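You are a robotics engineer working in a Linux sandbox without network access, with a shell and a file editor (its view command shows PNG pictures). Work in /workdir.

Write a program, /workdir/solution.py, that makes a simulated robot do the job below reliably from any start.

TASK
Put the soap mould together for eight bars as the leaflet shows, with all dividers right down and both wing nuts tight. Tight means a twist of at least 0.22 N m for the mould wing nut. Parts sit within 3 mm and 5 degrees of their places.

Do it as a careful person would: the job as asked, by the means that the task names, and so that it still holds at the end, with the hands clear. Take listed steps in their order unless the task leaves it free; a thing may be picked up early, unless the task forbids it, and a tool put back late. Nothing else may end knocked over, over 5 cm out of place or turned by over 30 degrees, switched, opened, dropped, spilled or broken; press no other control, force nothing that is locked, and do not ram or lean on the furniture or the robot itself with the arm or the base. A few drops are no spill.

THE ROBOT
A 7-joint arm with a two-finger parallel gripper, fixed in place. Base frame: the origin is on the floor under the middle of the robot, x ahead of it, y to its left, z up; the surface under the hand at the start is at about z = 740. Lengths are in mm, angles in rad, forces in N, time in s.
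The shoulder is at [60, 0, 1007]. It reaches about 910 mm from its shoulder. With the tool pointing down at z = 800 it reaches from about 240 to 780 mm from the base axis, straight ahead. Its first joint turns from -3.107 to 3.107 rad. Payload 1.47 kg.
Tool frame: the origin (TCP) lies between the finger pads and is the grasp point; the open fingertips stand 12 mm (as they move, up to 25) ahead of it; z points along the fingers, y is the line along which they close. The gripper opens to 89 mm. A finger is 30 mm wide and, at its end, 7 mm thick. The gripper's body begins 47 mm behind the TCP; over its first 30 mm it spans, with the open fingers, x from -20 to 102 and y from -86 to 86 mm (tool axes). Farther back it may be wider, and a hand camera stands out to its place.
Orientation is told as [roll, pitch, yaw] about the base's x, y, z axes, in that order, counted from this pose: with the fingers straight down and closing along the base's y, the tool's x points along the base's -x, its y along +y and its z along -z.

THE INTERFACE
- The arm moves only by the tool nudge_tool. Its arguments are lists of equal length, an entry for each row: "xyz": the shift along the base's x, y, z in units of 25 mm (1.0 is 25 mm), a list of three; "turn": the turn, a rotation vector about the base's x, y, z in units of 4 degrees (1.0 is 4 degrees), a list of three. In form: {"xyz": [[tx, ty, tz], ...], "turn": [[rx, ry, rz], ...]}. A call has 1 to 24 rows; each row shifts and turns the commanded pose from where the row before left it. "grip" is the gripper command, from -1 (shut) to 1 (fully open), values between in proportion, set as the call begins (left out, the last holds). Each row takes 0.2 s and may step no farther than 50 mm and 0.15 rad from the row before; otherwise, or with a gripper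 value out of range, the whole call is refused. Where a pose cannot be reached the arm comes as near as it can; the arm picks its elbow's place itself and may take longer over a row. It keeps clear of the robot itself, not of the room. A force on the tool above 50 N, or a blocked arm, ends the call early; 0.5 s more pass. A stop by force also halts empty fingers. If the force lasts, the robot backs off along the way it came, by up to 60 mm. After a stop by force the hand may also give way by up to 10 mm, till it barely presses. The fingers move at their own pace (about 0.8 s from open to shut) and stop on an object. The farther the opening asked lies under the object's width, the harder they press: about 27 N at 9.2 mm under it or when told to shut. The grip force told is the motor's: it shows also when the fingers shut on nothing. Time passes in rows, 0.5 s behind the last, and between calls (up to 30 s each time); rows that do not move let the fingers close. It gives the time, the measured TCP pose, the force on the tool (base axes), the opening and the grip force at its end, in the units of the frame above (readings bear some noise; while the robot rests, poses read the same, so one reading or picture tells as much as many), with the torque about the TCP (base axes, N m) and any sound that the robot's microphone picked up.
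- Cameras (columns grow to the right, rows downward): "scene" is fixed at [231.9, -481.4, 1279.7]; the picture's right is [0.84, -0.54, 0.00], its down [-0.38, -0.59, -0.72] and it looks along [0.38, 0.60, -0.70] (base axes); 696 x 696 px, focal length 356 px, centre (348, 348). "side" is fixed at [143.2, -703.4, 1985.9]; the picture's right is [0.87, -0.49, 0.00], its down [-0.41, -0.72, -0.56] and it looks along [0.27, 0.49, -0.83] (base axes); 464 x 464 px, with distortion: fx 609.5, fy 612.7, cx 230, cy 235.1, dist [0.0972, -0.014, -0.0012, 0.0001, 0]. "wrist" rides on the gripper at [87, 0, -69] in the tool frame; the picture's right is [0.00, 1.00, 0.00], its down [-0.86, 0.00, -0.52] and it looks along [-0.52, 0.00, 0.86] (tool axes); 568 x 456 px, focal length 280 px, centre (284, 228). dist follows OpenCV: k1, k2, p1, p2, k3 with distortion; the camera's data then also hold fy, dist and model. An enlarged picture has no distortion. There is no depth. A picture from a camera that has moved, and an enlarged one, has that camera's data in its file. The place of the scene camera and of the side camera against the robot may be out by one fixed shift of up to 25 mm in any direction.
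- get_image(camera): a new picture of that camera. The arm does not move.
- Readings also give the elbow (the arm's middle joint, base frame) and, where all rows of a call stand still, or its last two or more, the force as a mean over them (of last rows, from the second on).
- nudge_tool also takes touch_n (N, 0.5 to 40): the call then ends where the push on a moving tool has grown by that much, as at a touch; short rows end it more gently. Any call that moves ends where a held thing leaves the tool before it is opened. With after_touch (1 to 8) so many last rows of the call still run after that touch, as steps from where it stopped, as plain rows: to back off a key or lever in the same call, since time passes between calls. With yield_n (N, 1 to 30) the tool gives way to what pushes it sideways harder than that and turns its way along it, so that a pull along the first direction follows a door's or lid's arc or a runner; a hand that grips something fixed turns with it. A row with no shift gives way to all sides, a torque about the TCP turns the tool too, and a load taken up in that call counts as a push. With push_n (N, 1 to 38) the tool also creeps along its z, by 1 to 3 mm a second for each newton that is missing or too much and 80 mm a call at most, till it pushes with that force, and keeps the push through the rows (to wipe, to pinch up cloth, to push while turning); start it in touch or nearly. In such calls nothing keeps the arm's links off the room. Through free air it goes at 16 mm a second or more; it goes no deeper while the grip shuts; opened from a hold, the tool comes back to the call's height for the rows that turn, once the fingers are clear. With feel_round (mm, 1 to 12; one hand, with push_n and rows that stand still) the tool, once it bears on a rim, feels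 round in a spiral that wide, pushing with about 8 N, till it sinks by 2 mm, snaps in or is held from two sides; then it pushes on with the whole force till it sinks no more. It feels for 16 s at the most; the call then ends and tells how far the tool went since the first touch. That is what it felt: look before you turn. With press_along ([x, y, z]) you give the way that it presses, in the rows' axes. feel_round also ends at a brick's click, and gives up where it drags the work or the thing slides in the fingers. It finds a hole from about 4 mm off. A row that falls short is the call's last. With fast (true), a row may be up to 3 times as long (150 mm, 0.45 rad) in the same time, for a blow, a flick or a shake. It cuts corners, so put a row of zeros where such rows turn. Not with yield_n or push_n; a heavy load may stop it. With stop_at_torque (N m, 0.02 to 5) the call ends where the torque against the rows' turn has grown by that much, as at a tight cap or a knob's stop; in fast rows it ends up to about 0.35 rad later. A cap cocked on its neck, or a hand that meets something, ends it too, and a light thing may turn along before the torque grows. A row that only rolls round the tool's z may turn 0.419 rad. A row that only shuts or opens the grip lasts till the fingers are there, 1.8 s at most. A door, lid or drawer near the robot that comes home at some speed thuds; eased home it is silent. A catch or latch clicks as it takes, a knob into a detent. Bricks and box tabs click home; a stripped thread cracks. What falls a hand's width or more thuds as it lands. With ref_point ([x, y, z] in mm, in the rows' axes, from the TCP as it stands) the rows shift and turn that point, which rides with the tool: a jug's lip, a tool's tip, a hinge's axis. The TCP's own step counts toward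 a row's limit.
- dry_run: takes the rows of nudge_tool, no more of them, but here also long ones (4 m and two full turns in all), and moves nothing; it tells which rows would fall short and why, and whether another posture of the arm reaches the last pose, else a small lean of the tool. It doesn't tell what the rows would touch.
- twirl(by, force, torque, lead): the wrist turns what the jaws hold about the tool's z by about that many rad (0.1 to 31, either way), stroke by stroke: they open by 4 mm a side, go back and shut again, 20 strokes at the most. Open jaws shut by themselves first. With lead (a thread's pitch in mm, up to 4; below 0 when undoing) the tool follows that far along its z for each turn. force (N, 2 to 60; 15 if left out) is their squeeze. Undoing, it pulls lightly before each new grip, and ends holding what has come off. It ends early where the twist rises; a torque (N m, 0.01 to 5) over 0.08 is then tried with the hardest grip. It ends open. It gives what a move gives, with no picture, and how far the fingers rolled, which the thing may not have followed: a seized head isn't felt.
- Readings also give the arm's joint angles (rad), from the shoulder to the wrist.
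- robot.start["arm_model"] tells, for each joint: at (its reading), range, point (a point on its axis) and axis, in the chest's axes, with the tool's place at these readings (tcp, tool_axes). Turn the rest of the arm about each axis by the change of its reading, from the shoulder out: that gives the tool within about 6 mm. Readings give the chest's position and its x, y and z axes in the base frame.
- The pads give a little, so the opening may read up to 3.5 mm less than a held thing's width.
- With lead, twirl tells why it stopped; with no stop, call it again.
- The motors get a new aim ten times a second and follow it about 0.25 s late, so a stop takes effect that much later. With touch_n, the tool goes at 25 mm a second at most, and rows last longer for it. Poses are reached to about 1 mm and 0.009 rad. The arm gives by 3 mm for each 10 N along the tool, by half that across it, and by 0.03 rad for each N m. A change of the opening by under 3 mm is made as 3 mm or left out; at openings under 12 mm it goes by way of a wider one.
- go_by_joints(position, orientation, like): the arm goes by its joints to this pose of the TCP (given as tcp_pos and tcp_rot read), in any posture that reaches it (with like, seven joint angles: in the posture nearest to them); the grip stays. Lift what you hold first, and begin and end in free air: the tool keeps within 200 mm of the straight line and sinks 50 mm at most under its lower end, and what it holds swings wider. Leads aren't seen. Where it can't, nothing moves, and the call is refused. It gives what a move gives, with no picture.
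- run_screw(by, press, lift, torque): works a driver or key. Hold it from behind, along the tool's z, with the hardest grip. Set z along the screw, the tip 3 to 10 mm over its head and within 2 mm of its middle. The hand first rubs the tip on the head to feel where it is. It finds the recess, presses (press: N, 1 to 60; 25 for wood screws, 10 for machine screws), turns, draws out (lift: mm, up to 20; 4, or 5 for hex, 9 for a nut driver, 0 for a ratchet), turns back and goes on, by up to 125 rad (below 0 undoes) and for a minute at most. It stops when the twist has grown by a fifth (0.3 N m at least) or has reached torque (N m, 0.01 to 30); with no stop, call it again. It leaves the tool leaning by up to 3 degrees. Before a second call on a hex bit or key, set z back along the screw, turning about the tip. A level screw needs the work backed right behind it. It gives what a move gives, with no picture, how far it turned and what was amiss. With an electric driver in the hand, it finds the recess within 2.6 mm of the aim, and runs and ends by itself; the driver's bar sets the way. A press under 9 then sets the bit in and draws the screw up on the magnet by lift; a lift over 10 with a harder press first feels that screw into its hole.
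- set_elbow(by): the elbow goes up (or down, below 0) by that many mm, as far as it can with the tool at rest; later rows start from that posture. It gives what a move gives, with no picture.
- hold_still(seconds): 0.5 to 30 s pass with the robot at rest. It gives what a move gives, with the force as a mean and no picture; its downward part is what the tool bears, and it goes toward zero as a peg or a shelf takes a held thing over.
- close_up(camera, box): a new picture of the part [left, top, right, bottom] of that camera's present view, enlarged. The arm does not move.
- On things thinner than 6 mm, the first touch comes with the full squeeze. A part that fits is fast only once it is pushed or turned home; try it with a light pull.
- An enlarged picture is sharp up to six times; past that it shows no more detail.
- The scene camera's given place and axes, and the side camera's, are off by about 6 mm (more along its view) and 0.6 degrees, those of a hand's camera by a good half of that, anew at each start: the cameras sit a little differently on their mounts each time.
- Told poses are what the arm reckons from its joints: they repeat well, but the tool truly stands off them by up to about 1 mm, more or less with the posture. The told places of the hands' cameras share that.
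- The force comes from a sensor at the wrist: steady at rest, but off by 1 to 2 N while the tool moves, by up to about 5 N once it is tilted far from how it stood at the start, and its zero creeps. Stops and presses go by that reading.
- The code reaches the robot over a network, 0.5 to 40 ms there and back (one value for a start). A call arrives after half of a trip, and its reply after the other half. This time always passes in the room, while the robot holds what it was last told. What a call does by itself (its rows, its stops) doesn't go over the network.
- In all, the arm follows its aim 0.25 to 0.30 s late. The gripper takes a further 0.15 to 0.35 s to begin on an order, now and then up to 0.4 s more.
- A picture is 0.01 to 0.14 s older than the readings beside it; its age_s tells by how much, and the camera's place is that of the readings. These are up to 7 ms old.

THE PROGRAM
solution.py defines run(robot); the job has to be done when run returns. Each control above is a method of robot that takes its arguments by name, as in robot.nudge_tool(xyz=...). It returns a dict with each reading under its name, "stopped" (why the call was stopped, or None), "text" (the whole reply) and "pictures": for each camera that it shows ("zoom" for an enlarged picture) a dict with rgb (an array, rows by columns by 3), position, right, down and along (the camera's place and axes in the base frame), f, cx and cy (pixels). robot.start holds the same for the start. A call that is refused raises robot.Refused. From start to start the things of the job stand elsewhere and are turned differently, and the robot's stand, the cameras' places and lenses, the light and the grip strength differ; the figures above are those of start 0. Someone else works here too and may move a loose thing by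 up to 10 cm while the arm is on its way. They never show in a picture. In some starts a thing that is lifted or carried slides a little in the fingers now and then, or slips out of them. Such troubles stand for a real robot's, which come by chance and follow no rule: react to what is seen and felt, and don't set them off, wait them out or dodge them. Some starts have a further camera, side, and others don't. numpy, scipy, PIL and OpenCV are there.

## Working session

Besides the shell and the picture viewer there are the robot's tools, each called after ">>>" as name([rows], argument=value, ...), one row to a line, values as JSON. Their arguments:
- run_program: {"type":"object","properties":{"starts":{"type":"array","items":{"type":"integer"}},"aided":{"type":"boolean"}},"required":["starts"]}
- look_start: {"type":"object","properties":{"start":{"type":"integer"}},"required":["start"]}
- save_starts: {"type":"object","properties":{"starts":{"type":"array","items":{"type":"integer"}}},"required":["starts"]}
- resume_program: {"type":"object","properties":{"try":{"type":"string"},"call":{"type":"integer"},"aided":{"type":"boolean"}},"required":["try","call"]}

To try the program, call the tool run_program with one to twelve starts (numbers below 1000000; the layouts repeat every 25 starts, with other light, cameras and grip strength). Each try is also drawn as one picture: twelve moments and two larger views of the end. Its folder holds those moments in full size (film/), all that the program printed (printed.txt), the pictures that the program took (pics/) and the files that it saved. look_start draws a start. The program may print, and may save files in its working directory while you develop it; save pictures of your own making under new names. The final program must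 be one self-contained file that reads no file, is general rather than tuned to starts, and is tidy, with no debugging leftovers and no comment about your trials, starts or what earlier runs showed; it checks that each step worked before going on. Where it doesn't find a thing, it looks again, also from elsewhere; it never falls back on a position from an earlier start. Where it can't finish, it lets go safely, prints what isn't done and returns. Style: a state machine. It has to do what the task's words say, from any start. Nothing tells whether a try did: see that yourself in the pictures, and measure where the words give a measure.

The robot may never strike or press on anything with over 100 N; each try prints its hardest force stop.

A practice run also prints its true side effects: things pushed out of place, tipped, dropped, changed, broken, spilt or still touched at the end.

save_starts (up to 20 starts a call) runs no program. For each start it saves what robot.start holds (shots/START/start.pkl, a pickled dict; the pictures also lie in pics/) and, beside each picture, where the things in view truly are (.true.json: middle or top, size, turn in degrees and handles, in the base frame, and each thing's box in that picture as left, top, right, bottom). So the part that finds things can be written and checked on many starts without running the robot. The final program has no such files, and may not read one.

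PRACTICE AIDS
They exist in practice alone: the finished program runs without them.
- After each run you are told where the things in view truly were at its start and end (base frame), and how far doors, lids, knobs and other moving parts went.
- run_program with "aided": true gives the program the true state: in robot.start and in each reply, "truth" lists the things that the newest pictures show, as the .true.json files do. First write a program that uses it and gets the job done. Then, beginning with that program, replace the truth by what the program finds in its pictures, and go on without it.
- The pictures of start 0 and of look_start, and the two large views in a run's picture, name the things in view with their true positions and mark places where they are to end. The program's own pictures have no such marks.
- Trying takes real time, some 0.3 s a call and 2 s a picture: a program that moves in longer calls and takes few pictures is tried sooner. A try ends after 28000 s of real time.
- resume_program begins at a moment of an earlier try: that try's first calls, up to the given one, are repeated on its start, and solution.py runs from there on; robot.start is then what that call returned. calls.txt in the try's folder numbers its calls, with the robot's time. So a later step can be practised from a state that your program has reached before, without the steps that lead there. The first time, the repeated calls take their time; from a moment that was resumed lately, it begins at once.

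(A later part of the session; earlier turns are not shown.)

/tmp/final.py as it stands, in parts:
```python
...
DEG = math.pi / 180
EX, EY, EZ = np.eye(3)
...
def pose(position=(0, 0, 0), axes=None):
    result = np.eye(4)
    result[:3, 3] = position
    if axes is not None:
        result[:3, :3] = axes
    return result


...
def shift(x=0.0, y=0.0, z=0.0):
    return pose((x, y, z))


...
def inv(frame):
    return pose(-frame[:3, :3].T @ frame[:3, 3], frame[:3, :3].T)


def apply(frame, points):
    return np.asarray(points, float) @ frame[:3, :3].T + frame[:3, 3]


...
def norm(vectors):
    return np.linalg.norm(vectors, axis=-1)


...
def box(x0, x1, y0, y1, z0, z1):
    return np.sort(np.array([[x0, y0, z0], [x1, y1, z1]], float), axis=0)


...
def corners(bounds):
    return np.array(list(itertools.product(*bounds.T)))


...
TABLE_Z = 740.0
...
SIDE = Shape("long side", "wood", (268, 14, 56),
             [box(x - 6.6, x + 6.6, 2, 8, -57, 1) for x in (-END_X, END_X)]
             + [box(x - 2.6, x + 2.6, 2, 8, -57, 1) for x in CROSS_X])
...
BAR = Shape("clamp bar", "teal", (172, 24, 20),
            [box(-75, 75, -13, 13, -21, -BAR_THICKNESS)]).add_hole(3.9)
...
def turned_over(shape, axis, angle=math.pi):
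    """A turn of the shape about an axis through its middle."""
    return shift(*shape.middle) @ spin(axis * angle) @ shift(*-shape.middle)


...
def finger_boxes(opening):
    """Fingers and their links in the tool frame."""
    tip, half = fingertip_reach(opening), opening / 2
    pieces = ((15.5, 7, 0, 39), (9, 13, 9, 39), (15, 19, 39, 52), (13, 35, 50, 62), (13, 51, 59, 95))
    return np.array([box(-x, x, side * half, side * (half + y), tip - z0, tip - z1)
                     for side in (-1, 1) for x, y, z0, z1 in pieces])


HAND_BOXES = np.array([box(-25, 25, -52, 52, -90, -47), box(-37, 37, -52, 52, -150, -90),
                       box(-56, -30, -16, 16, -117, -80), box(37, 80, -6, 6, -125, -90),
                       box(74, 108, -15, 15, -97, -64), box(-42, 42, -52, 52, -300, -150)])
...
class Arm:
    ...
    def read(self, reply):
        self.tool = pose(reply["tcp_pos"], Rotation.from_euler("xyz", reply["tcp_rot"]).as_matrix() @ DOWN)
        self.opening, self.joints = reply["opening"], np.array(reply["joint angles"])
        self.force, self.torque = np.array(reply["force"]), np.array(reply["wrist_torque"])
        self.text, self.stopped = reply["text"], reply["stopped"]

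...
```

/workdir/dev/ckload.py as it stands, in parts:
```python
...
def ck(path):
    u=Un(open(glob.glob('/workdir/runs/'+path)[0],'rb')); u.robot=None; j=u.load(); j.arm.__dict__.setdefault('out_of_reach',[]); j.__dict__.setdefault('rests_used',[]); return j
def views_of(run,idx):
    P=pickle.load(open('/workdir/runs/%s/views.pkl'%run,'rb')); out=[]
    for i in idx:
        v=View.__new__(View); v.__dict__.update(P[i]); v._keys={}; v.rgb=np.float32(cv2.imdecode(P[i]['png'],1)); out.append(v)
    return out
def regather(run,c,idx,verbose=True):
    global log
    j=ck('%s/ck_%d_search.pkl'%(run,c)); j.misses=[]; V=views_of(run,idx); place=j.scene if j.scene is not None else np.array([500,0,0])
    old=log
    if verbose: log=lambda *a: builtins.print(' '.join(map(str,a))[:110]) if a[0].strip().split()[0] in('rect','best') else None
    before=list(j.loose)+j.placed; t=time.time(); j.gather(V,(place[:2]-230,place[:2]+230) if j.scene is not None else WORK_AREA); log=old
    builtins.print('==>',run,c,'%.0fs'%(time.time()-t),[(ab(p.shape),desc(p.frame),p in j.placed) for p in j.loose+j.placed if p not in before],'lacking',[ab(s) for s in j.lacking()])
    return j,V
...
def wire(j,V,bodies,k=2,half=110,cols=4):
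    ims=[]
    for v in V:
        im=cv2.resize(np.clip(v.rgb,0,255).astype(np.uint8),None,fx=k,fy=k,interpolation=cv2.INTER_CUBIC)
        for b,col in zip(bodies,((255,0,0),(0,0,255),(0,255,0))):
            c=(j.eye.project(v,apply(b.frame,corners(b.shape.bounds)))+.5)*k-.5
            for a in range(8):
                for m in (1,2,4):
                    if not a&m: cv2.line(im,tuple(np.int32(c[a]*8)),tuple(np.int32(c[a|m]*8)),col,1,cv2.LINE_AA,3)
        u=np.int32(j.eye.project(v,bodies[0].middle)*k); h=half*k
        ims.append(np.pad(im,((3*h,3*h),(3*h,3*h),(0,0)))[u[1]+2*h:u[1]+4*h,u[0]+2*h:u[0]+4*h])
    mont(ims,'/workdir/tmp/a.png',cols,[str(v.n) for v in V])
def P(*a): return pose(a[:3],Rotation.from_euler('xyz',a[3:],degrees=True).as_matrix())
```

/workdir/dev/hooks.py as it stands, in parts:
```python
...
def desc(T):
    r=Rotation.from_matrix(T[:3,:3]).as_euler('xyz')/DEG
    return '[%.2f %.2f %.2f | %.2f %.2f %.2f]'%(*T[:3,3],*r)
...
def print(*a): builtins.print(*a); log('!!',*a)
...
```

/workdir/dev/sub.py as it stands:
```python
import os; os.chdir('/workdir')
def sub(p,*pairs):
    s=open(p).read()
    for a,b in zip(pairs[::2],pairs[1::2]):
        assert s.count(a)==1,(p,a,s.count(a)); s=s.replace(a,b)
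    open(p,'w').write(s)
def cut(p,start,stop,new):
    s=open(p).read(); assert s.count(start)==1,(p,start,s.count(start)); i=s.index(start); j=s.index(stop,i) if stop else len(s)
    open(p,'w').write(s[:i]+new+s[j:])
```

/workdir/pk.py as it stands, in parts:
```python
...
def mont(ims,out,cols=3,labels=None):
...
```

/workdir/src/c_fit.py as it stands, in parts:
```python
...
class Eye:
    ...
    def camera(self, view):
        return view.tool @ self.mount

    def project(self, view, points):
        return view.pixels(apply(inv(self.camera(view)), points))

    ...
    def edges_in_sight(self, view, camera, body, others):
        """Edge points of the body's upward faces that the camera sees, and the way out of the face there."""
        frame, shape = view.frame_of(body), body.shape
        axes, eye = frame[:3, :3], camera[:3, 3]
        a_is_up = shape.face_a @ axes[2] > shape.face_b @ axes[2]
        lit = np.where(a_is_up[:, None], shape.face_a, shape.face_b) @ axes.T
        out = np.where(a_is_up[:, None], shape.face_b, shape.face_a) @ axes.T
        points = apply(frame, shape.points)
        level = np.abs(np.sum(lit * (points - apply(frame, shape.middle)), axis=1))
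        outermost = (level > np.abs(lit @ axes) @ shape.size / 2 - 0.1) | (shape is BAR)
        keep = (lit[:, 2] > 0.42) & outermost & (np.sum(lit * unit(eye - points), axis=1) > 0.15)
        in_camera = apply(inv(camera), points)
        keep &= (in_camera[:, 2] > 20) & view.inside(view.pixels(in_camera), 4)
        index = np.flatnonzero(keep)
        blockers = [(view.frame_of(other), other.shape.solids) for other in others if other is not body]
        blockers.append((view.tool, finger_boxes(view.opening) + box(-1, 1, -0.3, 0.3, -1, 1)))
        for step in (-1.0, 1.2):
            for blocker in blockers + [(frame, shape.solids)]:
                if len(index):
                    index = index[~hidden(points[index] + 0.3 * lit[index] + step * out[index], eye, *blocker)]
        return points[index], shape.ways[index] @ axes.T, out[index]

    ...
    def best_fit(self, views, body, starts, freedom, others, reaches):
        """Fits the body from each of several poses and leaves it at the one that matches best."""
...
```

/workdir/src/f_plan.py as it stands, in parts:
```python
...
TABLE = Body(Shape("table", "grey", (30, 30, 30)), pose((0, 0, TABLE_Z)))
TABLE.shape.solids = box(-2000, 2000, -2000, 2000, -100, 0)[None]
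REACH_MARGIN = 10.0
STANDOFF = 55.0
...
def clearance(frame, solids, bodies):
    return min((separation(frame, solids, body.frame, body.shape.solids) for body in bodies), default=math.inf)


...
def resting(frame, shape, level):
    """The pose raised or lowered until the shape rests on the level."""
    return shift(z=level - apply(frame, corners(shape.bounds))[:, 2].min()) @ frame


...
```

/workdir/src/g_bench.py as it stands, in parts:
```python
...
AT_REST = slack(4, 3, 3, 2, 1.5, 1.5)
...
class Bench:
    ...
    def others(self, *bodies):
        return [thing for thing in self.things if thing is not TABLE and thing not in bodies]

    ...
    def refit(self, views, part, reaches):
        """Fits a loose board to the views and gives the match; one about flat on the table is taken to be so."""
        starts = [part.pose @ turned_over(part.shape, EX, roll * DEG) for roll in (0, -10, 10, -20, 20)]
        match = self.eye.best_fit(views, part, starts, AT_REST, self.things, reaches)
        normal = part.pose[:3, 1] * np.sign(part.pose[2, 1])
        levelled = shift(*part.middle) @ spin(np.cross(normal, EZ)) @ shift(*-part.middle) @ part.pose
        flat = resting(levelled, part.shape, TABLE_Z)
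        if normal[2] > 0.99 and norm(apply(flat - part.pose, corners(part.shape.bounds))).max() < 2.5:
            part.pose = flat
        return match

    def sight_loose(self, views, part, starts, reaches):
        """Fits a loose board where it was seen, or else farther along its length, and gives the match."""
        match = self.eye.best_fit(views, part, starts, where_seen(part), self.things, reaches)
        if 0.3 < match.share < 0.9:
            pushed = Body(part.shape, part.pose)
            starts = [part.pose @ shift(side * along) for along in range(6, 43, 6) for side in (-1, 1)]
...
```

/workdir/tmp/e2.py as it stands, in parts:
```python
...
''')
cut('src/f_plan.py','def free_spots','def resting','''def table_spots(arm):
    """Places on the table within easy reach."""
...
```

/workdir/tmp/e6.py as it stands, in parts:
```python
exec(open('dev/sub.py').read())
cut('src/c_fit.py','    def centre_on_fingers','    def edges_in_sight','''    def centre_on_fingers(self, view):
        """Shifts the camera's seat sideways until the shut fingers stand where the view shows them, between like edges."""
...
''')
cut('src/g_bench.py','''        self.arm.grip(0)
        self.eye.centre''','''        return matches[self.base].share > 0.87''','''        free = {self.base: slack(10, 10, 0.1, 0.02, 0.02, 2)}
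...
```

```bash
cd /workdir; W=150 ./lg runs/053_start183 | awk '/DROP CD/{f=1} f' | grep -E '^(==|!!|DROP)|best.* CD|grip=-1.0' | awk '{ if ($1=="best") { split($0,a,"CD "); split(a[2],b,"[/ ]"); if (b[2]>45 && b[1]/b[2]>0.7) print } else print }' | grep -v -E 'choose|recover|== take' | cut -c1-125 | head -150 | tail -110
```

```text
DROP CD at [534.15 -118.52 862.90 | 0.11 -0.04 179.68] in base [24.26 322.45 76.73]
 #483 n1 grip=-1.0 p 528.0 -75.2 900.9 F -0.3 0.0 0.3 M -0.01 -0.06 -0.04 o0.0 e -0.2 0.6 -0.3
!! Setback: the part has left the fingers
== search #487
 best v[90, 91, 92, 93] CD 350/352 e24 [536.39 -118.15 795.84 | 0.79 -0.03 0.02] d[-0.19 -0.48 -0.36 -0.36 0.07 -0.14]
 best v[90, 91, 92, 93] CD 306/352 e0 [524.35 -118.10 796.28 | 0.02 0.19 -179.99] d[-0.39 -0.02 -1.2 0.16 -0.05 -0.36]
 best v[90, 91, 92, 93] CD 264/349 e0 [507.42 -118.11 796.22 | -0.95 0.29 -180.00] d[0.29 0.64 -1.55 0.2 -0.77 0.06]
 best v[90, 91, 92, 93] CD 350/352 e23 [536.28 -118.25 795.70 | 22.05 0.14 -0.04] d[-0.39 0.09 0.41 -1.69 -1.65 0.5]
 best v[90, 91, 92, 93] CD 351/352 e24 [536.23 -118.24 795.73 | 20.43 -0.03 0.01] d[-0.05 0.02 0.02 -1.62 -0.14 0.1]
== approach #500 CD c0.0 seat
 best v[94] CD 88/88 e6 [536.80 -118.31 795.95 | -20.41 -0.14 -179.95] d[-0.56 -0.01 0.22 0.01 -0.17 -0.01]
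 #508 n1 grip=-1.0 p 515.1 -123.2 793.2 F 1.0 -8.8 0.3 M -0.65 -0.08 0.12 o10.9 e 0.3 -6.1 0.5
!! Setback: the fingers have not closed on the cross divider
== search #512
 best v[95, 96, 97, 98] CD 347/352 e21 [536.30 -119.54 796.23 | -18.41 -0.08 -179.99] d[0.5 1.06 0.69 2. 0.07 -0.02]
== approach #526 CD c0.0 seat
 best v[99] CD 88/88 e6 [536.94 -120.03 796.05 | 20.39 -0.23 -0.06] d[0.14 -1.58 0.7 -0.02 -0.39 0.02]
 #535 n1 grip=-1.0 p 559.1 -122.9 793.2 F -0.3 -5.9 0.4 M -0.64 0.04 0.14 o11.2 e 0.2 -4.1 0.4
!! Setback: the fingers have not closed on the cross divider
== search #539
 best v[100, 101, 102, 103] CD 342/352 e17 [537.01 -117.85 797.13 | 18.55 0.03 0.07] d[0.08 2.41 0.25 -1.84 0.29 0.04]
== approach #553 CD c5.7 seat
 best v[104] CD 88/88 e6 [536.35 -118.05 795.92 | -20.37 0.22 179.97] d[0.59 -1.8 -0.81 0.02 -0.02 0.02]
 #561 n1 grip=-1.0 p 507.4 -125.3 802.9 F 0.2 -6.5 0.0 M -0.49 -0.10 0.23 o9.2 e -0.2 -4.9 0.7
!! Setback: the fingers have not closed on the cross divider
== search #565
 best v[105, 106, 107, 108] CD 347/352 e23 [536.03 -119.38 796.58 | -18.32 0.01 -179.96] d[0.32 1.02 1.08 2.05 -0.22 -0.01]
== approach #578 CD c5.7 seat
 best v[109] CD 88/88 e6 [536.81 -119.94 795.84 | 20.36 -0.39 -0.08] d[0.46 -1.79 0.58 -0.02 -0.17 0.01]
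 #587 n1 grip=-1.0 p 568.5 -124.9 801.0 F -0.3 -3.1 0.5 M -0.43 0.03 -0.19 o9.2 e 0.3 -3.0 -0.1
!! Setback: the fingers have not closed on the cross divider
== search #591
 best v[110, 111, 112, 113] CD 310/352 e1 [543.02 -116.58 796.21 | 18.20 0.09 0.04] d[6.72 0.4 0.64 -1.91 0.04 -0.]
== approach #605 CD c0.0 seat
 best v[114] CD 88/88 e6 [536.77 -117.08 796.39 | 20.33 -0.30 -0.02] d[-0.04 2.87 -0.48 -0.03 0.1 0.02]
!! Setback: the fingers met something beside the cross divider
== search #617
 best v[115, 116, 117, 118] CD 349/352 e24 [536.20 -116.68 796.15 | 18.26 -0.27 0.02] d[-0.57 0.29 -0.36 -2.08 0.04 0.04]
== approach #633 CD c0.0 seat
 best v[119] CD 88/88 e6 [536.72 -117.04 796.15 | -20.32 0.11 179.96] d[0.05 0.04 -0.24 0.02 -0.17 -0.08]
 #641 n1 grip=-1.0 p 515.0 -123.3 793.1 F 1.2 -9.6 0.2 M -0.60 -0.02 0.22 o11.2 e 0.3 -7.5 0.3
!! Setback: the fingers have not closed on the cross divider
== search #645
 best v[120, 121, 122, 123] CD 348/352 e23 [536.31 -117.93 796.08 | -18.27 0.03 179.97] d[0.4 0.86 0.25 2.04 -0.07 -0.02]
== approach #658 CD c6.7 seat
 best v[124] CD 88/88 e6 [535.71 -117.85 795.85 | -20.30 0.13 179.98] d[1.01 0.86 0 0.02 0.02 0.03]
 #669 n1 grip=-1.0 p 494.4 -124.1 797.2 F 0.7 -8.3 -0.1 M -0.74 -0.38 0.18 o11.2 e -0.3 -5.9 0.5
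!! Setback: the fingers have not closed on the cross divider
== search #673
 best v[125, 126, 127, 128] CD 341/352 e18 [536.80 -118.26 795.88 | -18.48 0.01 179.94] d[-1.09 0.38 0.17 1.81 -0.11 -0.08]
== approach #690 CD c5.7 seat
 best v[129] CD 88/88 e6 [536.71 -117.95 796.10 | -20.28 0.05 -179.98] d[-1. 0.01 0.27 0.02 -0.09 0.]
 #697 n1 grip=-1.0 p 508.2 -125.5 803.1 F 0.2 -6.6 0.5 M -0.58 -0.06 0.25 o9.2 e 0.2 -5.2 0.6
!! Setback: the fingers have not closed on the cross divider
== search #701
 best v[130, 131, 132, 133] CD 348/352 e23 [536.57 -119.40 796.19 | -18.20 -0.08 -179.94] d[0.14 1.33 0.59 2.08 -0.14 -0.]
== approach #714 CD c5.7 seat
 best v[134] CD 88/88 e6 [537.41 -119.89 795.80 | 20.26 -0.34 -0.06] d[0.7 -1.92 0.39 -0.02 -0.3 0.03]
 #723 n1 grip=-1.0 p 568.7 -125.0 801.3 F -0.3 -3.8 0.3 M -0.44 0.07 -0.16 o9.2 e -0.1 -3.2 0.2
!! Setback: the fingers have not closed on the cross divider
== search #727
 best v[135, 136, 137, 138] CD 343/352 e24 [537.02 -116.79 795.90 | 18.28 -0.22 0.01] d[-0.39 2.94 -0.98 -1.98 0.13 0.03]
== approach #741 CD c13.2 seat
 best v[139] CD 88/88 e6 [537.78 -117.70 796.05 | -18.26 0.16 179.99] d[-0.76 0.81 0.42 0.02 -0.06 -0.04]
 #754 n1 grip=-1.0 p 520.4 -125.3 803.4 F -0.2 -5.6 0.2 M -0.48 0.17 -0.23 o8.9 e -1.1 -5.2 0.1
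!! Setback: the fingers have not closed on the cross divider
== search #758
 best v[140, 141, 142, 143] CD 347/352 e23 [536.52 -118.04 796.20 | -16.36 -0.06 -179.98] d[1.26 0.28 0.25 1.9 -0.22 -0.04]
== approach #773 CD c0.0 seat
 best v[144] CD 88/88 e6 [536.78 -118.00 796.05 | -18.24 -0.10 -179.95] d[1.01 0.29 0.1 0.01 -0.26 -0.03]
 #781 n1 grip=-1.0 p 514.5 -122.8 793.7 F 0.1 -8.8 0.3 M -0.62 -0.01 0.06 o9.9 e -0.3 -5.9 0.9
!! Setback: the fingers have not closed on the cross divider
== search #785
 best v[145, 146, 147, 148] CD 348/352 e24 [536.24 -117.85 796.30 | -16.13 0.10 -179.96] d[0.54 -0.22 0.19 2.11 0.2 0.05]
== approach #801 CD c0.0 seat
 best v[149] CD 88/88 e6 [536.76 -118.39 796.14 | 18.22 -0.12 -0.04] d[-0.02 -0.34 0.21 -0.02 -0.24 -0.01]
 #809 n1 grip=-1.0 p 557.8 -122.7 793.0 F 0.1 -8.0 0.0 M -0.62 -0.03 0.10 o9.9 e -1.0 -5.4 0.1
!! Setback: the fingers have not closed on the cross divider
== search #813
 best v[150, 151, 152, 153] CD 349/352 e24 [535.59 -117.95 796.09 | 16.17 -0.28 0.02] d[-1.18 0.4 -0.18 -2.06 -0.13 0.1]
== approach #828 CD c6.7 seat
 best v[154] CD 88/88 e6 [535.15 -118.16 796.08 | -18.21 -0.04 180.00] d[1.61 -0.2 -0.12 0.02 -0.17 -0.02]
 #842 n1 grip=-1.0 p 493.4 -123.9 798.5 F 1.6 -6.2 0.5 M -0.62 -0.01 0.19 o9.9 e -0.8 -5.4 1.5
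!! Setback: the fingers have not closed on the cross divider
== search #846
 best v[155, 156, 157, 158] CD 349/352 e23 [535.43 -119.72 796.45 | -16.43 -0.09 -180.00] d[-0.28 1.36 0.84 1.78 -0.04 -0.01]
== approach #862 CD c11.8 seat
 best v[159] CD 88/88 e6 [535.41 -119.75 795.75 | 18.19 0.05 -0.03] d[0.26 -1.61 0.18 -0.02 0 -0.02]
 #870 n1 grip=-1.0 p 553.8 -125.4 803.3 F 0.3 -3.5 -0.1 M -0.44 -0.06 0.18 o8.9 e -0.6 -3.2 -0.0
!! Setback: the fingers have not closed on the cross divider
== search #874
 best v[160, 161, 162, 163] CD 341/352 e24 [535.84 -116.68 796.29 | 16.33 -0.19 -0.03] d[0.43 3.08 -0.44 -1.86 -0.22 0.07]
== approach #888 CD c5.7 seat
 best v[164] CD 88/88 e6 [535.48 -116.88 795.81 | -16.31 0.08 -179.91] d[0.35 0.32 -0.4 0.02 -0.14 0.08]
 #896 n1 grip=-1.0 p 506.0 -124.1 802.7 F 0.2 -8.7 0.3 M -0.52 -0.04 0.26 o7.9 e -0.7 -5.3 0.4
!! Setback: the fingers have not closed on the cross divider
== search #900
 best v[165, 166, 167, 168] CD 349/352 e23 [535.40 -118.09 796.67 | -14.31 0.07 -180.00] d[0.08 0.93 1.16 2. 0.02 -0.09]
== approach #914 CD c4.8 seat
 best v[169] CD 88/88 e6 [535.71 -118.24 795.97 | -16.29 -0.33 -180.00] d[-0.23 1.26 0.53 0.03 -0.36 -0.2]
 #921 n1 grip=-1.0 p 570.2 -123.1 794.8 F -1.3 -6.9 0.4 M -0.57 0.05 -0.01 o9.6 e -0.9 -5.3 0.6
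!! Setback: the fingers have not closed on the cross divider
== search #925
 best v[170, 171, 172, 173] CD 349/352 e24 [535.61 -119.61 795.87 | -14.31 0.03 -179.93] d[0.1 1.35 0.29 1.98 0.33 0.16]
== approach #940 CD c0.0 seat
 best v[174] CD 88/88 e6 [535.96 -120.11 796.16 | 16.27 0.02 0.01] d[0.25 -1.75 0.7 -0.02 -0.29 0.09]
 #949 n1 grip=-1.0 p 557.8 -122.0 791.9 F 0.3 -4.0 0.3 M -0.57 0.15 0.06 o9.6 e -0.2 -2.9 -0.9
!! Setback: the fingers have not closed on the cross divider
== search #953
 best v[175, 176, 177, 178] CD 315/352 e21 [535.47 -116.69 796.27 | 14.89 -0.22 0.00] d[-0.49 3.32 -0.85 -1.38 -0.23 0.06]
```

```bash
cd /workdir; cp -r src src_bak8; cat > /tmp/e.py <<'E'
exec(open('dev/sub.py').read())
sub('src/f_plan.py','''TABLE.shape.solids = box(-2000, 2000, -2000, 2000, -100, 0)[None]
''','''TABLE.shape.solids = box(270, 2000, -2000, 2000, -100, 0)[None]  # without its near edge, over which a part may dip
''')
sub('src/c_fit.py','''        blockers.append((view.tool, finger_boxes(view.opening) + box(-1, 1, -0.3, 0.3, -1, 1)))
''','''        blockers.append((view.tool, np.r_[finger_boxes(view.opening), HAND_BOXES[:1]] + box(-1, 1, -0.3, 0.3, -1, 1)))
''')
sub('src/g_bench.py','''        """Fits a loose board to the views and gives the match; one about flat on the table is taken to be so."""
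        starts = [part.pose @ turned_over(part.shape, EX, roll * DEG) for roll in (0, -10, 10, -20, 20)]
        match = self.eye.best_fit(views, part, starts, AT_REST, self.things, reaches)
''','''        """Fits a loose board to the views and gives the match; one about flat on the table is taken to be so.

        The top edge of a standing board hardly tells how it leans, so the room that it would have counts too.
        """
        shape, trials = part.shape, []
        top = shift(z=round(0.6 * part.pose[2, 2]) * shape.size[2] / 2)
        starts = [part.pose @ top @ turned_over(shape, EX, roll * DEG) @ inv(top) for roll in (0, -10, 10, -20, 20)]
        if shape is BAR:
            starts.append(part.pose @ turned_over(shape, EX))
        for rank, start in enumerate(starts):
            match = self.eye.best_fit(views, part, [start], AT_REST, self.things, reaches)
            overlap = -min(clearance(part.pose, shape.solids, self.others(part)), 0)
            trials.append((match.merit - 4 * overlap - 2 * rank, match, part.pose))
        _, match, part.pose = max(trials, key=lambda trial: trial[0])
''','''        flat = resting(levelled, part.shape, TABLE_Z)
        if normal[2] > 0.99 and norm(apply(flat - part.pose, corners(part.shape.bounds))).max() < 2.5:
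''','''        flat = resting(levelled, shape, TABLE_Z)
        if normal[2] > 0.99 and norm(apply(flat - part.pose, corners(shape.bounds))).max() < 2.5:
''')
E
python3 /tmp/e.py; awk 'length>120' src/*.py; cat > /tmp/t1.py <<'E'
exec(open('/workdir/dev/ckload.py').read())
log=lambda *a: builtins.print(' '.join(map(str,a))[:110])
j=ck('053_start179/ck_222_choose.pkl'); V=views_of('053_start179',[237,238])
for v in V:
    b=[p for p in j.loose if p.shape is SIDE][0]; b.pose=P(619.8,295.8,770.47,-90.12,0,-79.3)
    j.sight_loose([v],b,[b.pose],(4,2.5,1.5,.8))
ims=[]
for v in V:
    im=v.rgb.astype(np.uint8).copy()
    for p in j.eye.project(v,j.eye.edges_in_sight(v,j.eye.camera(v),b,j.things)[0]): cv2.circle(im,tuple(np.int32(p*8)),8,(255,0,0),-1,cv2.LINE_AA,3)
    ims.append(im)
mont(ims,'/workdir/tmp/a.png',2)
builtins.print('--- bar upside down')
j=ck('053_start181/ck_703_choose.pkl'); b=[p for p in j.loose if p.shape is BAR][0]
for idx,p in (([143,144],P(401.01,505.71,760,0,0,101)),([145,146],P(382.9,483.8,748.7,11.8,0,100)),([177,178],P(357.16,267.65,760,0,0,42))):
    b.pose=p; m=j.refit(views_of('053_start181',idx),b,(6,4,2.5,1.5,1)); builtins.print('=>',m,desc(b.pose))
regather('053_start181',502,[91,92,93,94],False)
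j,V=regather('053_start183',487,[90,91,92,93],False)
b=j.loose[-1]
for r in (20,-20,10):
    b.pose=P(536.3,-118.2,795.8,r,0,0); log=lambda *a:0; m=j.refit(V,b,(3,2,1.5,1)); builtins.print('=>',r,m,desc(b.pose))
E
python3 /tmp/t1.py
```

```text
  best v[237] LS 148/148 e0 [619.71 295.78 770.47 | -90.12 -0.06 -79.30] d[ 0.   -0.   -0.09 -0.    0.   -0.06
  best v[238] LS 163/163 e17 [619.89 295.70 770.47 | -90.12 -0.07 -79.24] d[ 0.12  0.    0.07  0.   -0.06 -0.0
--- bar upside down
  best v[143, 144] CB 175/271 e16 [400.75 504.86 751.02 | 2.24 -0.07 100.59] d[-0.78  0.42 -8.98  2.24 -0.07 -
  best v[143, 144] CB 187/271 e17 [400.27 505.03 751.99 | -6.14 -0.05 100.61] d[ 0.25  0.48  0.95 -8.38  0.02 
  best v[143, 144] CB 218/271 e15 [401.28 504.52 748.71 | 11.81 -0.05 100.59] d[-0.69 -0.54 -3.35 17.95 -0.01 
  best v[143, 144] CB 161/270 e16 [399.61 504.94 755.26 | -20.15 -0.01 100.60] d[  0.73   2.87   6.09 -31.97  
  best v[143, 144] CB 215/271 e14 [401.29 504.50 748.78 | 13.49 -0.02 100.59] d[-0.74  0.76 -6.62 33.64 -0.01 
  best v[143, 144] CB 174/258 e33 [400.71 505.32 739.21 | 178.43 -0.01 100.59] d[  0.91  -1.83  -9.4  164.95  
=> Match(seen=271, found=np.float32(218.0), ends=np.float32(15.0)) [401.28 504.52 748.71 | 11.81 -0.05 100.59]
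  best v[145, 146] CB 214/271 e13 [383.74 483.69 748.95 | 10.68 -0.01 99.17] d[-0.25 -0.74  0.41 -1.12 -0.17 -
  best v[145, 146] CB 216/272 e13 [383.70 483.69 749.01 | 8.80 -0.10 99.18] d[ 0.    0.05  0.06 -1.88 -0.09  0
  best v[145, 146] CB 183/271 e16 [384.58 483.78 751.08 | 20.52 0.01 99.17] d[-0.05 -0.56  2.18 11.72  0.11 -0
  best v[145, 146] CB 166/272 e14 [382.83 483.79 751.59 | -4.20 -0.03 99.16] d[  0.29   1.8   -0.13 -24.73  -0
  best v[145, 146] CB 178/320 e18 [385.40 483.96 752.56 | 30.59 -0.03 99.15] d[-0.24 -2.64  0.78 34.8   0.01 -
  best v[145, 146] CB 203/259 e17 [381.28 484.77 736.96 | -169.26 0.01 99.16] d[  1.44  -4.54 -15.43 160.16  -
=> Match(seen=272, found=np.float32(216.0), ends=np.float32(13.0)) [383.70 483.69 749.01 | 8.80 -0.10 99.18]
  best v[177, 178] CB 234/288 e20 [359.38 267.84 752.97 | 0.31 -0.07 42.29] d[ 1.77 -1.35 -7.03  0.31 -0.07  0
  best v[177, 178] CB 234/288 e20 [359.40 267.85 752.98 | -0.61 -0.09 42.31] d[ 0.03 -0.01  0.02 -0.92 -0.02  
  best v[177, 178] CB 234/288 e20 [359.36 267.83 752.94 | 1.20 -0.04 42.28] d[-0.05  0.02 -0.04  1.81  0.05 -0
  best v[177, 178] CB 233/288 e20 [359.39 267.89 753.02 | -2.32 -0.13 42.33] d[ 0.07  0.02  0.08 -3.52 -0.09  
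  best v[177, 178] CB 168/288 e21 [358.86 267.40 753.32 | 10.39 1.69 41.50] d[-0.73 -0.01  0.3  12.71  1.76 -0
  best v[177, 178] CB 272/276 e53 [358.42 267.08 739.93 | -179.55 -0.13 42.29] d[ -0.14  -2.37 -13.19 170.04  
=> Match(seen=276, found=np.float32(272.05804), ends=np.float32(53.0)) [358.42 267.08 739.93 | -179.55 -0.13 42.29]
  fit v[91, 92, 93, 94] B 338/519 e123 d[-0.09  0.12 -0.26  0.18 -0.08  0.1 ]
  fit v[91, 92, 93, 94] B 345/519 e124 d[-0.12  0.43  0.12 -0.01  0.02  0.01]; LS 187/226 e21 d[-0.22 -0.15 -0
  best v[91, 92, 93, 94] CB 29/203 e0 [546.75 125.84 842.36 | -0.02 0.21 179.10] d[546.75 125.84 842.36  -0.33
  rect CB 0.64 [271.90 -14.15 752.20 | 88.85 0.50 -179.85]
  best v[91, 92, 93, 94] CB 470/490 e61 [267.50 -22.25 756.35 | 0.22 2.94 177.92] d[  4.38   4.35  -8.   -88.5
  best v[91, 92, 93, 94] CB 280/452 e0 [304.99 -23.64 758.54 | 0.28 -3.06 -2.06] d[ -0.     6.51 -11.33 -90.91
  rect CB 0.75 [268.21 -31.82 748.16 | 96.71 -3.44 -0.47]
  best v[91, 92, 93, 94] CB 462/490 e57 [267.42 -22.25 756.35 | 1.04 -2.96 -2.08] d[ -0.37   7.05 -10.46 -95.7
  best v[91, 92, 93, 94] CB 328/451 e22 [271.95 -22.50 745.76 | 179.30 -5.39 -2.23] d[ -0.02 -13.11   0.69  60
  best v[91, 92, 93, 94] CB 39/139 e36 [246.01 -14.43 804.22 | -165.51 52.46 -171.65] d[  2.52  -6.66 -14.21 1
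  rect CB 0.75 [268.36 -23.55 760.00 | 0.59 -1.13 -0.71]
  best v[91, 92, 93, 94] CB 471/490 e60 [267.44 -22.22 756.24 | -0.37 -2.97 -2.08] d[-1.01  1.29 -3.75 -1.01 -
  best v[91, 92, 93, 94] CB 286/457 e0 [303.04 -23.54 758.32 | 0.28 3.01 177.94] d[-0.   -0.64 -1.67 -0.83  1.
  best v[91, 92, 93, 94] CB 464/488 e59 [267.75 -22.35 756.78 | -0.30 -2.98 -2.09] d[ -9.79  -0.55 -14.26  -1.
  rect CB 0.81 [267.17 -23.04 756.62 | 6.88 0.95 178.68]
  best v[91, 92, 93, 94] CB 477/492 e60 [267.42 -22.13 755.95 | 2.18 2.98 177.90] d[-0.21 -0.99 -0.55 -4.68  1
  best v[91, 92, 93, 94] CB 458/491 e63 [267.65 -22.37 756.71 | -1.71 3.02 177.90] d[  8.04  -3.29  -7.26 -22.
  best v[91, 92, 93, 94] CB 15/81 e15 [235.29 -6.96 818.35 | 26.94 54.66 -169.26] d[ 0.23 -8.26 -3.16 60.11  0
  rect CB 0.33 [299.74 3.88 828.42 | -135.01 88.38 -23.16]
  best v[91, 92, 93, 94] CB 8/33 e8 [312.23 -4.95 829.96 | -26.19 87.78 -34.18] d[ -1.12  -8.33 -12.87 119.83 
  best v[91, 92, 93, 94] CB 8/43 e8 [270.35 -118.86 825.37 | -117.02 88.47 -151.61] d[  0.6    9.45  -4.31 -60
  best v[91, 92, 93, 94] CB 10/62 e10 [302.44 -116.87 828.23 | -76.09 88.31 -94.56] d[   0.16    8.78  -15.17 
  rect CB 0.61 [225.52 -148.68 825.20 | 50.56 54.72 -111.68]
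  best v[91, 92, 93, 94] CB 22/267 e15 [240.92 -153.48 824.69 | -70.85 55.98 -113.29] d[  -0.3     9.21  -13.2
  best v[91, 92, 93, 94] CB 8/36 e8 [254.08 -153.66 826.51 | -47.43 60.79 -100.55] d[  -0.03    9.28  -14.16 -
  best v[91, 92, 93, 94] CB 22/86 e14 [240.16 -164.11 843.35 | -48.83 50.73 -119.25] d[ -1.32  10.12 -10.48 -8
  best v[91, 92, 93, 94] CB 475/493 e60 [267.38 -22.15 756.05 | 1.08 3.03 177.90] d[ 0.03  0.03  0.1  -1.1   0
  best v[91, 92, 93, 94] CB 462/490 e58 [267.31 -22.22 756.22 | -1.35 2.96 177.91] d[ 0.06  0.07  0.17 -2.43 -
  best v[91, 92, 93, 94] CB 479/492 e62 [267.34 -22.08 755.80 | 3.72 3.03 177.87] d[-0.   -0.13 -0.43  5.07  0
  best v[91, 92, 93, 94] CB 449/488 e56 [267.37 -22.29 756.24 | -5.71 2.67 177.91] d[-0.06  0.24  0.42 -9.43 -
  best v[91, 92, 93, 94] CB 390/501 e59 [266.44 -22.17 753.46 | 17.22 3.18 177.94] d[ 1.07  0.19 -2.73 22.93  
  best v[91, 92, 93, 94] CB 341/467 e45 [268.15 -22.73 735.32 | -178.28 2.88 177.83] d[ -0.72  -4.91 -17.54 16
==> 053_start181 502 22s [('CB', '[267.34 -22.08 755.80 | 3.72 3.03 177.87]', False)] lacking []
  fit v[90, 91, 92, 93] B 346/392 e69 d[-0.04 -0.13 -0.18  0.11 -0.04  0.01]
  fit v[90, 91, 92, 93] B 350/391 e75 d[ 0.18  0.13 -0.1   0.03 -0.05 -0.01]; LS 211/231 e34 d[-0.41 -0.18 -0.
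  best v[90, 91, 92, 93] CB 527/576 e80 [662.39 -96.03 759.99 | 0.41 0.08 73.39] d[-0.05  0.34 -0.24  0.34  0.
  best v[90, 91, 92, 93] CB 27/27 e7 [738.29 408.03 760.19 | 0.07 0.23 -123.44] d[ 0.17 -0.07 -0.    0.02  0. 
  best v[90, 91, 92, 93] CD 17/122 e1 [534.28 213.05 859.10 | -0.14 -0.06 -76.75] d[534.28 213.05 859.1   -0.1
  rect CD 0.18 [535.92 -119.61 794.54 | 90.75 1.15 -0.65]
  rect CD 0.24 [538.94 -117.54 789.94 | 152.44 -4.95 -1.46]
  rect CD 0.85 [535.83 -117.96 796.69 | 1.15 -1.15 0.45]
  best v[90, 91, 92, 93] CD 350/352 e24 [536.38 -118.15 795.85 | 0.79 -0.08 0.02] d[ 0.53 -0.21 -0.84 -0.36  1
  best v[90, 91, 92, 93] CD 283/352 e0 [514.66 -118.11 796.21 | -0.84 0.29 -179.99] d[ 0.26  0.65 -0.79  0.31 
  best v[90, 91, 92, 93] CD 303/352 e0 [549.85 -118.08 796.32 | -1.26 0.07 0.03] d[-1.07 -0.29 -1.13 -0.11 -0.
  rect CD 0.87 [536.65 -118.17 795.28 | 23.74 1.86 0.15]
  best v[90, 91, 92, 93] CD 350/352 e23 [536.28 -118.25 795.70 | 22.05 0.14 -0.04] d[-0.39  0.09  0.41 -1.69 -
  best v[90, 91, 92, 93] CD 232/558 e20 [535.77 -117.58 791.41 | -33.93 -5.28 -0.75] d[  -0.01    2.29    2.45
  best v[90, 91, 92, 93] CD 323/352 e3 [530.86 -118.09 796.19 | 7.94 -0.03 180.00] d[   1.59   -0.11    1.52  
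  rect CD 0.40 [477.80 157.95 808.60 | -50.52 88.52 -130.63]
  best v[90, 91, 92, 93] CD 31/34 e31 [479.23 158.77 809.88 | -52.39 87.93 -129.57] d[-1.32  1.52 -0.54 -2.93 
  best v[90, 91, 92, 93] CD 30/34 e30 [479.88 141.11 831.68 | -125.96 88.44 157.36] d[-1.2   0.41 -0.85 -1.39 
  best v[90, 91, 92, 93] CD 35/38 e35 [467.72 149.82 824.02 | -127.25 88.50 65.60] d[-0.99  0.37 -1.29  0.14 -
  rect CD 0.37 [448.96 145.20 829.50 | -106.04 60.39 178.95]
  best v[90, 91, 92, 93] CD 40/129 e32 [438.42 193.08 835.24 | 74.31 60.68 -179.33] d[  0.66   0.91 -49.34 178
  best v[90, 91, 92, 93] CD 31/34 e31 [471.61 82.94 828.75 | -43.64 60.64 -128.41] d[ 1.27  1.29  1.41 -1.58 -
  best v[90, 91, 92, 93] CD 30/34 e30 [500.33 138.89 805.98 | 147.94 67.71 73.03] d[ 0.    0.14  1.09  1.43  0
  best v[90, 91, 92, 93] CD 351/352 e24 [536.23 -118.24 795.73 | 20.43 -0.03 0.01] d[-0.05  0.02  0.02 -1.62 -
  best v[90, 91, 92, 93] CD 350/352 e24 [536.32 -118.17 795.86 | 10.80 0.01 0.02] d[ 0.09  0.11  0.1  -9.63  0
  best v[90, 91, 92, 93] CD 358/631 e29 [536.75 -118.28 795.63 | 29.38 -0.39 0.04] d[ 0.43 -0.15 -0.21 18.58 -
  best v[90, 91, 92, 93] CD 350/352 e24 [536.40 -118.15 795.82 | 1.59 -0.01 0.01] d[ -0.34   0.2    0.11 -27.7
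  best v[90, 91, 92, 93] CD 307/635 e37 [536.81 -118.03 795.01 | 41.04 -0.15 0.03] d[ 0.4   0.1  -0.81 39.45 -
==> 053_start183 487 9s [('CD', '[536.23 -118.24 795.73 | 20.43 -0.03 0.01]', False)] lacking []
=> 20 Match(seen=352, found=np.float32(351.0), ends=np.float32(24.0)) [536.25 -118.21 795.78 | 18.38 -0.03 0.01]
=> -20 Match(seen=352, found=np.float32(350.0), ends=np.float32(24.0)) [536.38 -118.11 795.77 | -18.53 -0.02 -0.01]
=> 10 Match(seen=352, found=np.float32(351.0), ends=np.float32(24.0)) [536.25 -118.21 795.78 | 18.38 -0.03 0.01]
```

View /workdir/tmp/a.png

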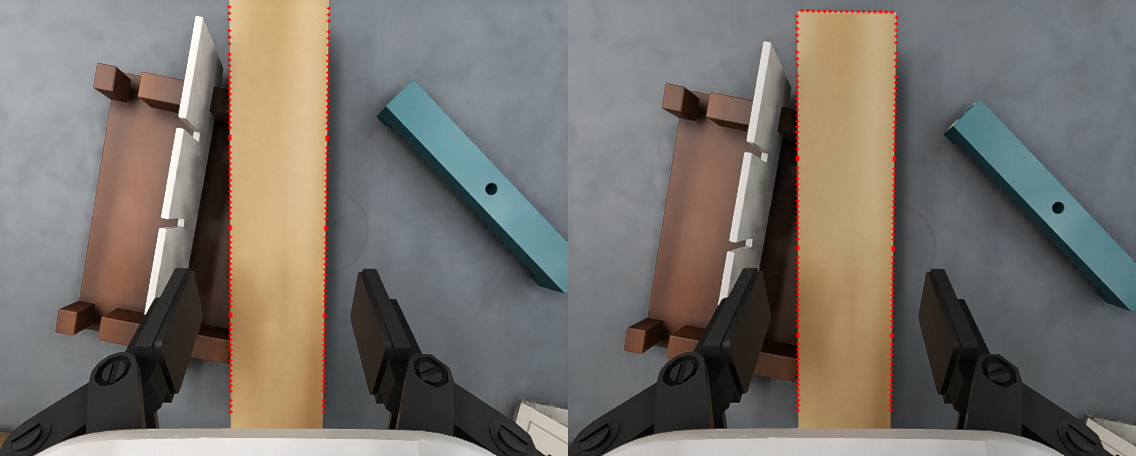

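```bash
cd /workdir; sed -n 60,141p src/b_shapes.py; cat > /tmp/t1.py <<'E'
exec(open('/workdir/dev/ckload.py').read())
j=ck('053_start181/ck_703_choose.pkl'); b=[p for p in j.loose if p.shape is BAR][0]
b.pose=P(400.71,505.32,739.21,178.43,0,100.59)
wire(j,views_of('053_start181',[143,144]),[b],k=2,half=140,cols=2)
E
python3 /tmp/t1.py
```

```text
        self.face_b = np.r_[self.face_b, -out]
        return self


TABLE_Z = 740.0
BASE_HEIGHT = 21.0
GROOVE_Y, GROOVE_DEPTH = 67.0, 6.0
WALL_HEIGHT = 50.0
END_X = 107.8
CROSS_X = (-52.0, 0.0, 52.0)
STUD_X, STUD_HEIGHT = 122.0, 72.0
BAR_THICKNESS = 12.0

BASE = Shape("base", "dull wood", (292, 184, BASE_HEIGHT),
             [box(-134.6, 134.6, y - 7.6, y + 7.6, -GROOVE_DEPTH, 1) for y in (-GROOVE_Y, GROOVE_Y)],
             [box(x - 3, x + 3, -3, 3, 0, STUD_HEIGHT) for x in (-STUD_X, STUD_X)])
SIDE = Shape("long side", "wood", (268, 14, 56),
             [box(x - 6.6, x + 6.6, 2, 8, -57, 1) for x in (-END_X, END_X)]
             + [box(x - 2.6, x + 2.6, 2, 8, -57, 1) for x in CROSS_X])
END = Shape("short end", "wood", (129, 12, 50), [box(-2.6, 2.6, 2, 7, -51, 1)])
LONG_DIVIDER = Shape("long divider", "white", (210, 4, 50),
                     [box(x - 2.6, x + 2.6, -3, 3, -25.5, 1) for x in CROSS_X])
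CROSS_DIVIDER = Shape("cross divider", "white", (129, 4, 50), [box(-2.6, 2.6, -3, 3, -51, -24.5)])
BAR = Shape("clamp bar", "teal", (172, 24, 20),
            [box(-75, 75, -13, 13, -21, -BAR_THICKNESS)]).add_hole(3.9)
HUB_RADIUS, HUB_HEIGHT, WING_SPAN, TIP_HEIGHT = 7.8, 9.5, 34.0, 13.2
NUT = Shape("wing nut", "brass", (WING_SPAN, 2 * HUB_RADIUS, 18.6), top=18.6)
WING_OUTLINE = ((6, 2.4), (12.1, 4.1), (17, 11), (17, 15.4), (14, 18.6), (10.2, 17.6), (5.8, 9.6))
NUT_PIECES = [np.array([(HUB_RADIUS * math.cos(a), HUB_RADIUS * math.sin(a), z)
                        for a in np.arange(0, 360, 15) * DEG for z in (0, HUB_HEIGHT)])] + [
    np.array([(side * x, y, z) for x, z in WING_OUTLINE for y in (-1.4, 1.4)]) for side in (-1, 1)]
LEAFLET = Shape("leaflet", "printed white", (430, 10, 10), extras=[box(-215, 215, 0, 305, -30, 0)])
LEAFLET_SLOPE = 62 * DEG
RACK_FLOOR, PEG_HEIGHT = 6.0, 16.0
LONG_RACK = Shape("rack", "red", (180, 140, RACK_FLOOR), extras=[
    box(x - 9, x + 9, -72, 72, 0, PEG_HEIGHT) for x in (-77.5, 77.5)])
SHORT_RACK = Shape("rack", "red", (100, 212, RACK_FLOOR), extras=[
    box(x - 9, x + 9, -109, 109, 0, PEG_HEIGHT) for x in (-38.5, 38.5)])
WIDE_SLOTS = {LONG_RACK: (77.0, 50.0, 15.0), SHORT_RACK: (38.0, 88.0, 12.8)}  # x, y and width
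DIVIDERS = (LONG_DIVIDER, CROSS_DIVIDER)


def turned_over(shape, axis, angle=math.pi):
    """A turn of the shape about an axis through its middle."""
    return shift(*shape.middle) @ spin(axis * angle) @ shift(*-shape.middle)


def symmetries(shape):
    """The turns that leave a board looking the same."""
    return np.eye(4), turned_over(shape, EY if shape in (SIDE, END) else EZ)


@dataclass(eq=False)
class Body:
    """A thing and its pose: in the room, on the body that carries it, or in the tool frame while it is held."""
    shape: Shape
    pose: np.ndarray
    held: bool = False
    carrier: "Body" = None

    @property
    def frame(self):
        return self.carrier.frame @ self.pose if self.carrier else self.pose

    @property
    def middle(self):
        return apply(self.frame, self.shape.middle)


def fingertip_reach(opening):
    """How far the fingertips stand ahead of the TCP; the fingers swing on links."""
    return math.sqrt(55 ** 2 - (opening / 2 - 9.5) ** 2) - 30.0


def finger_boxes(opening):
    """Fingers and their links in the tool frame."""
    tip, half = fingertip_reach(opening), opening / 2
    pieces = ((15.5, 7, 0, 39), (9, 13, 9, 39), (15, 19, 39, 52), (13, 35, 50, 62), (13, 51, 59, 95))
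    return np.array([box(-x, x, side * half, side * (half + y), tip - z0, tip - z1)
                     for side in (-1, 1) for x, y, z0, z1 in pieces])
```

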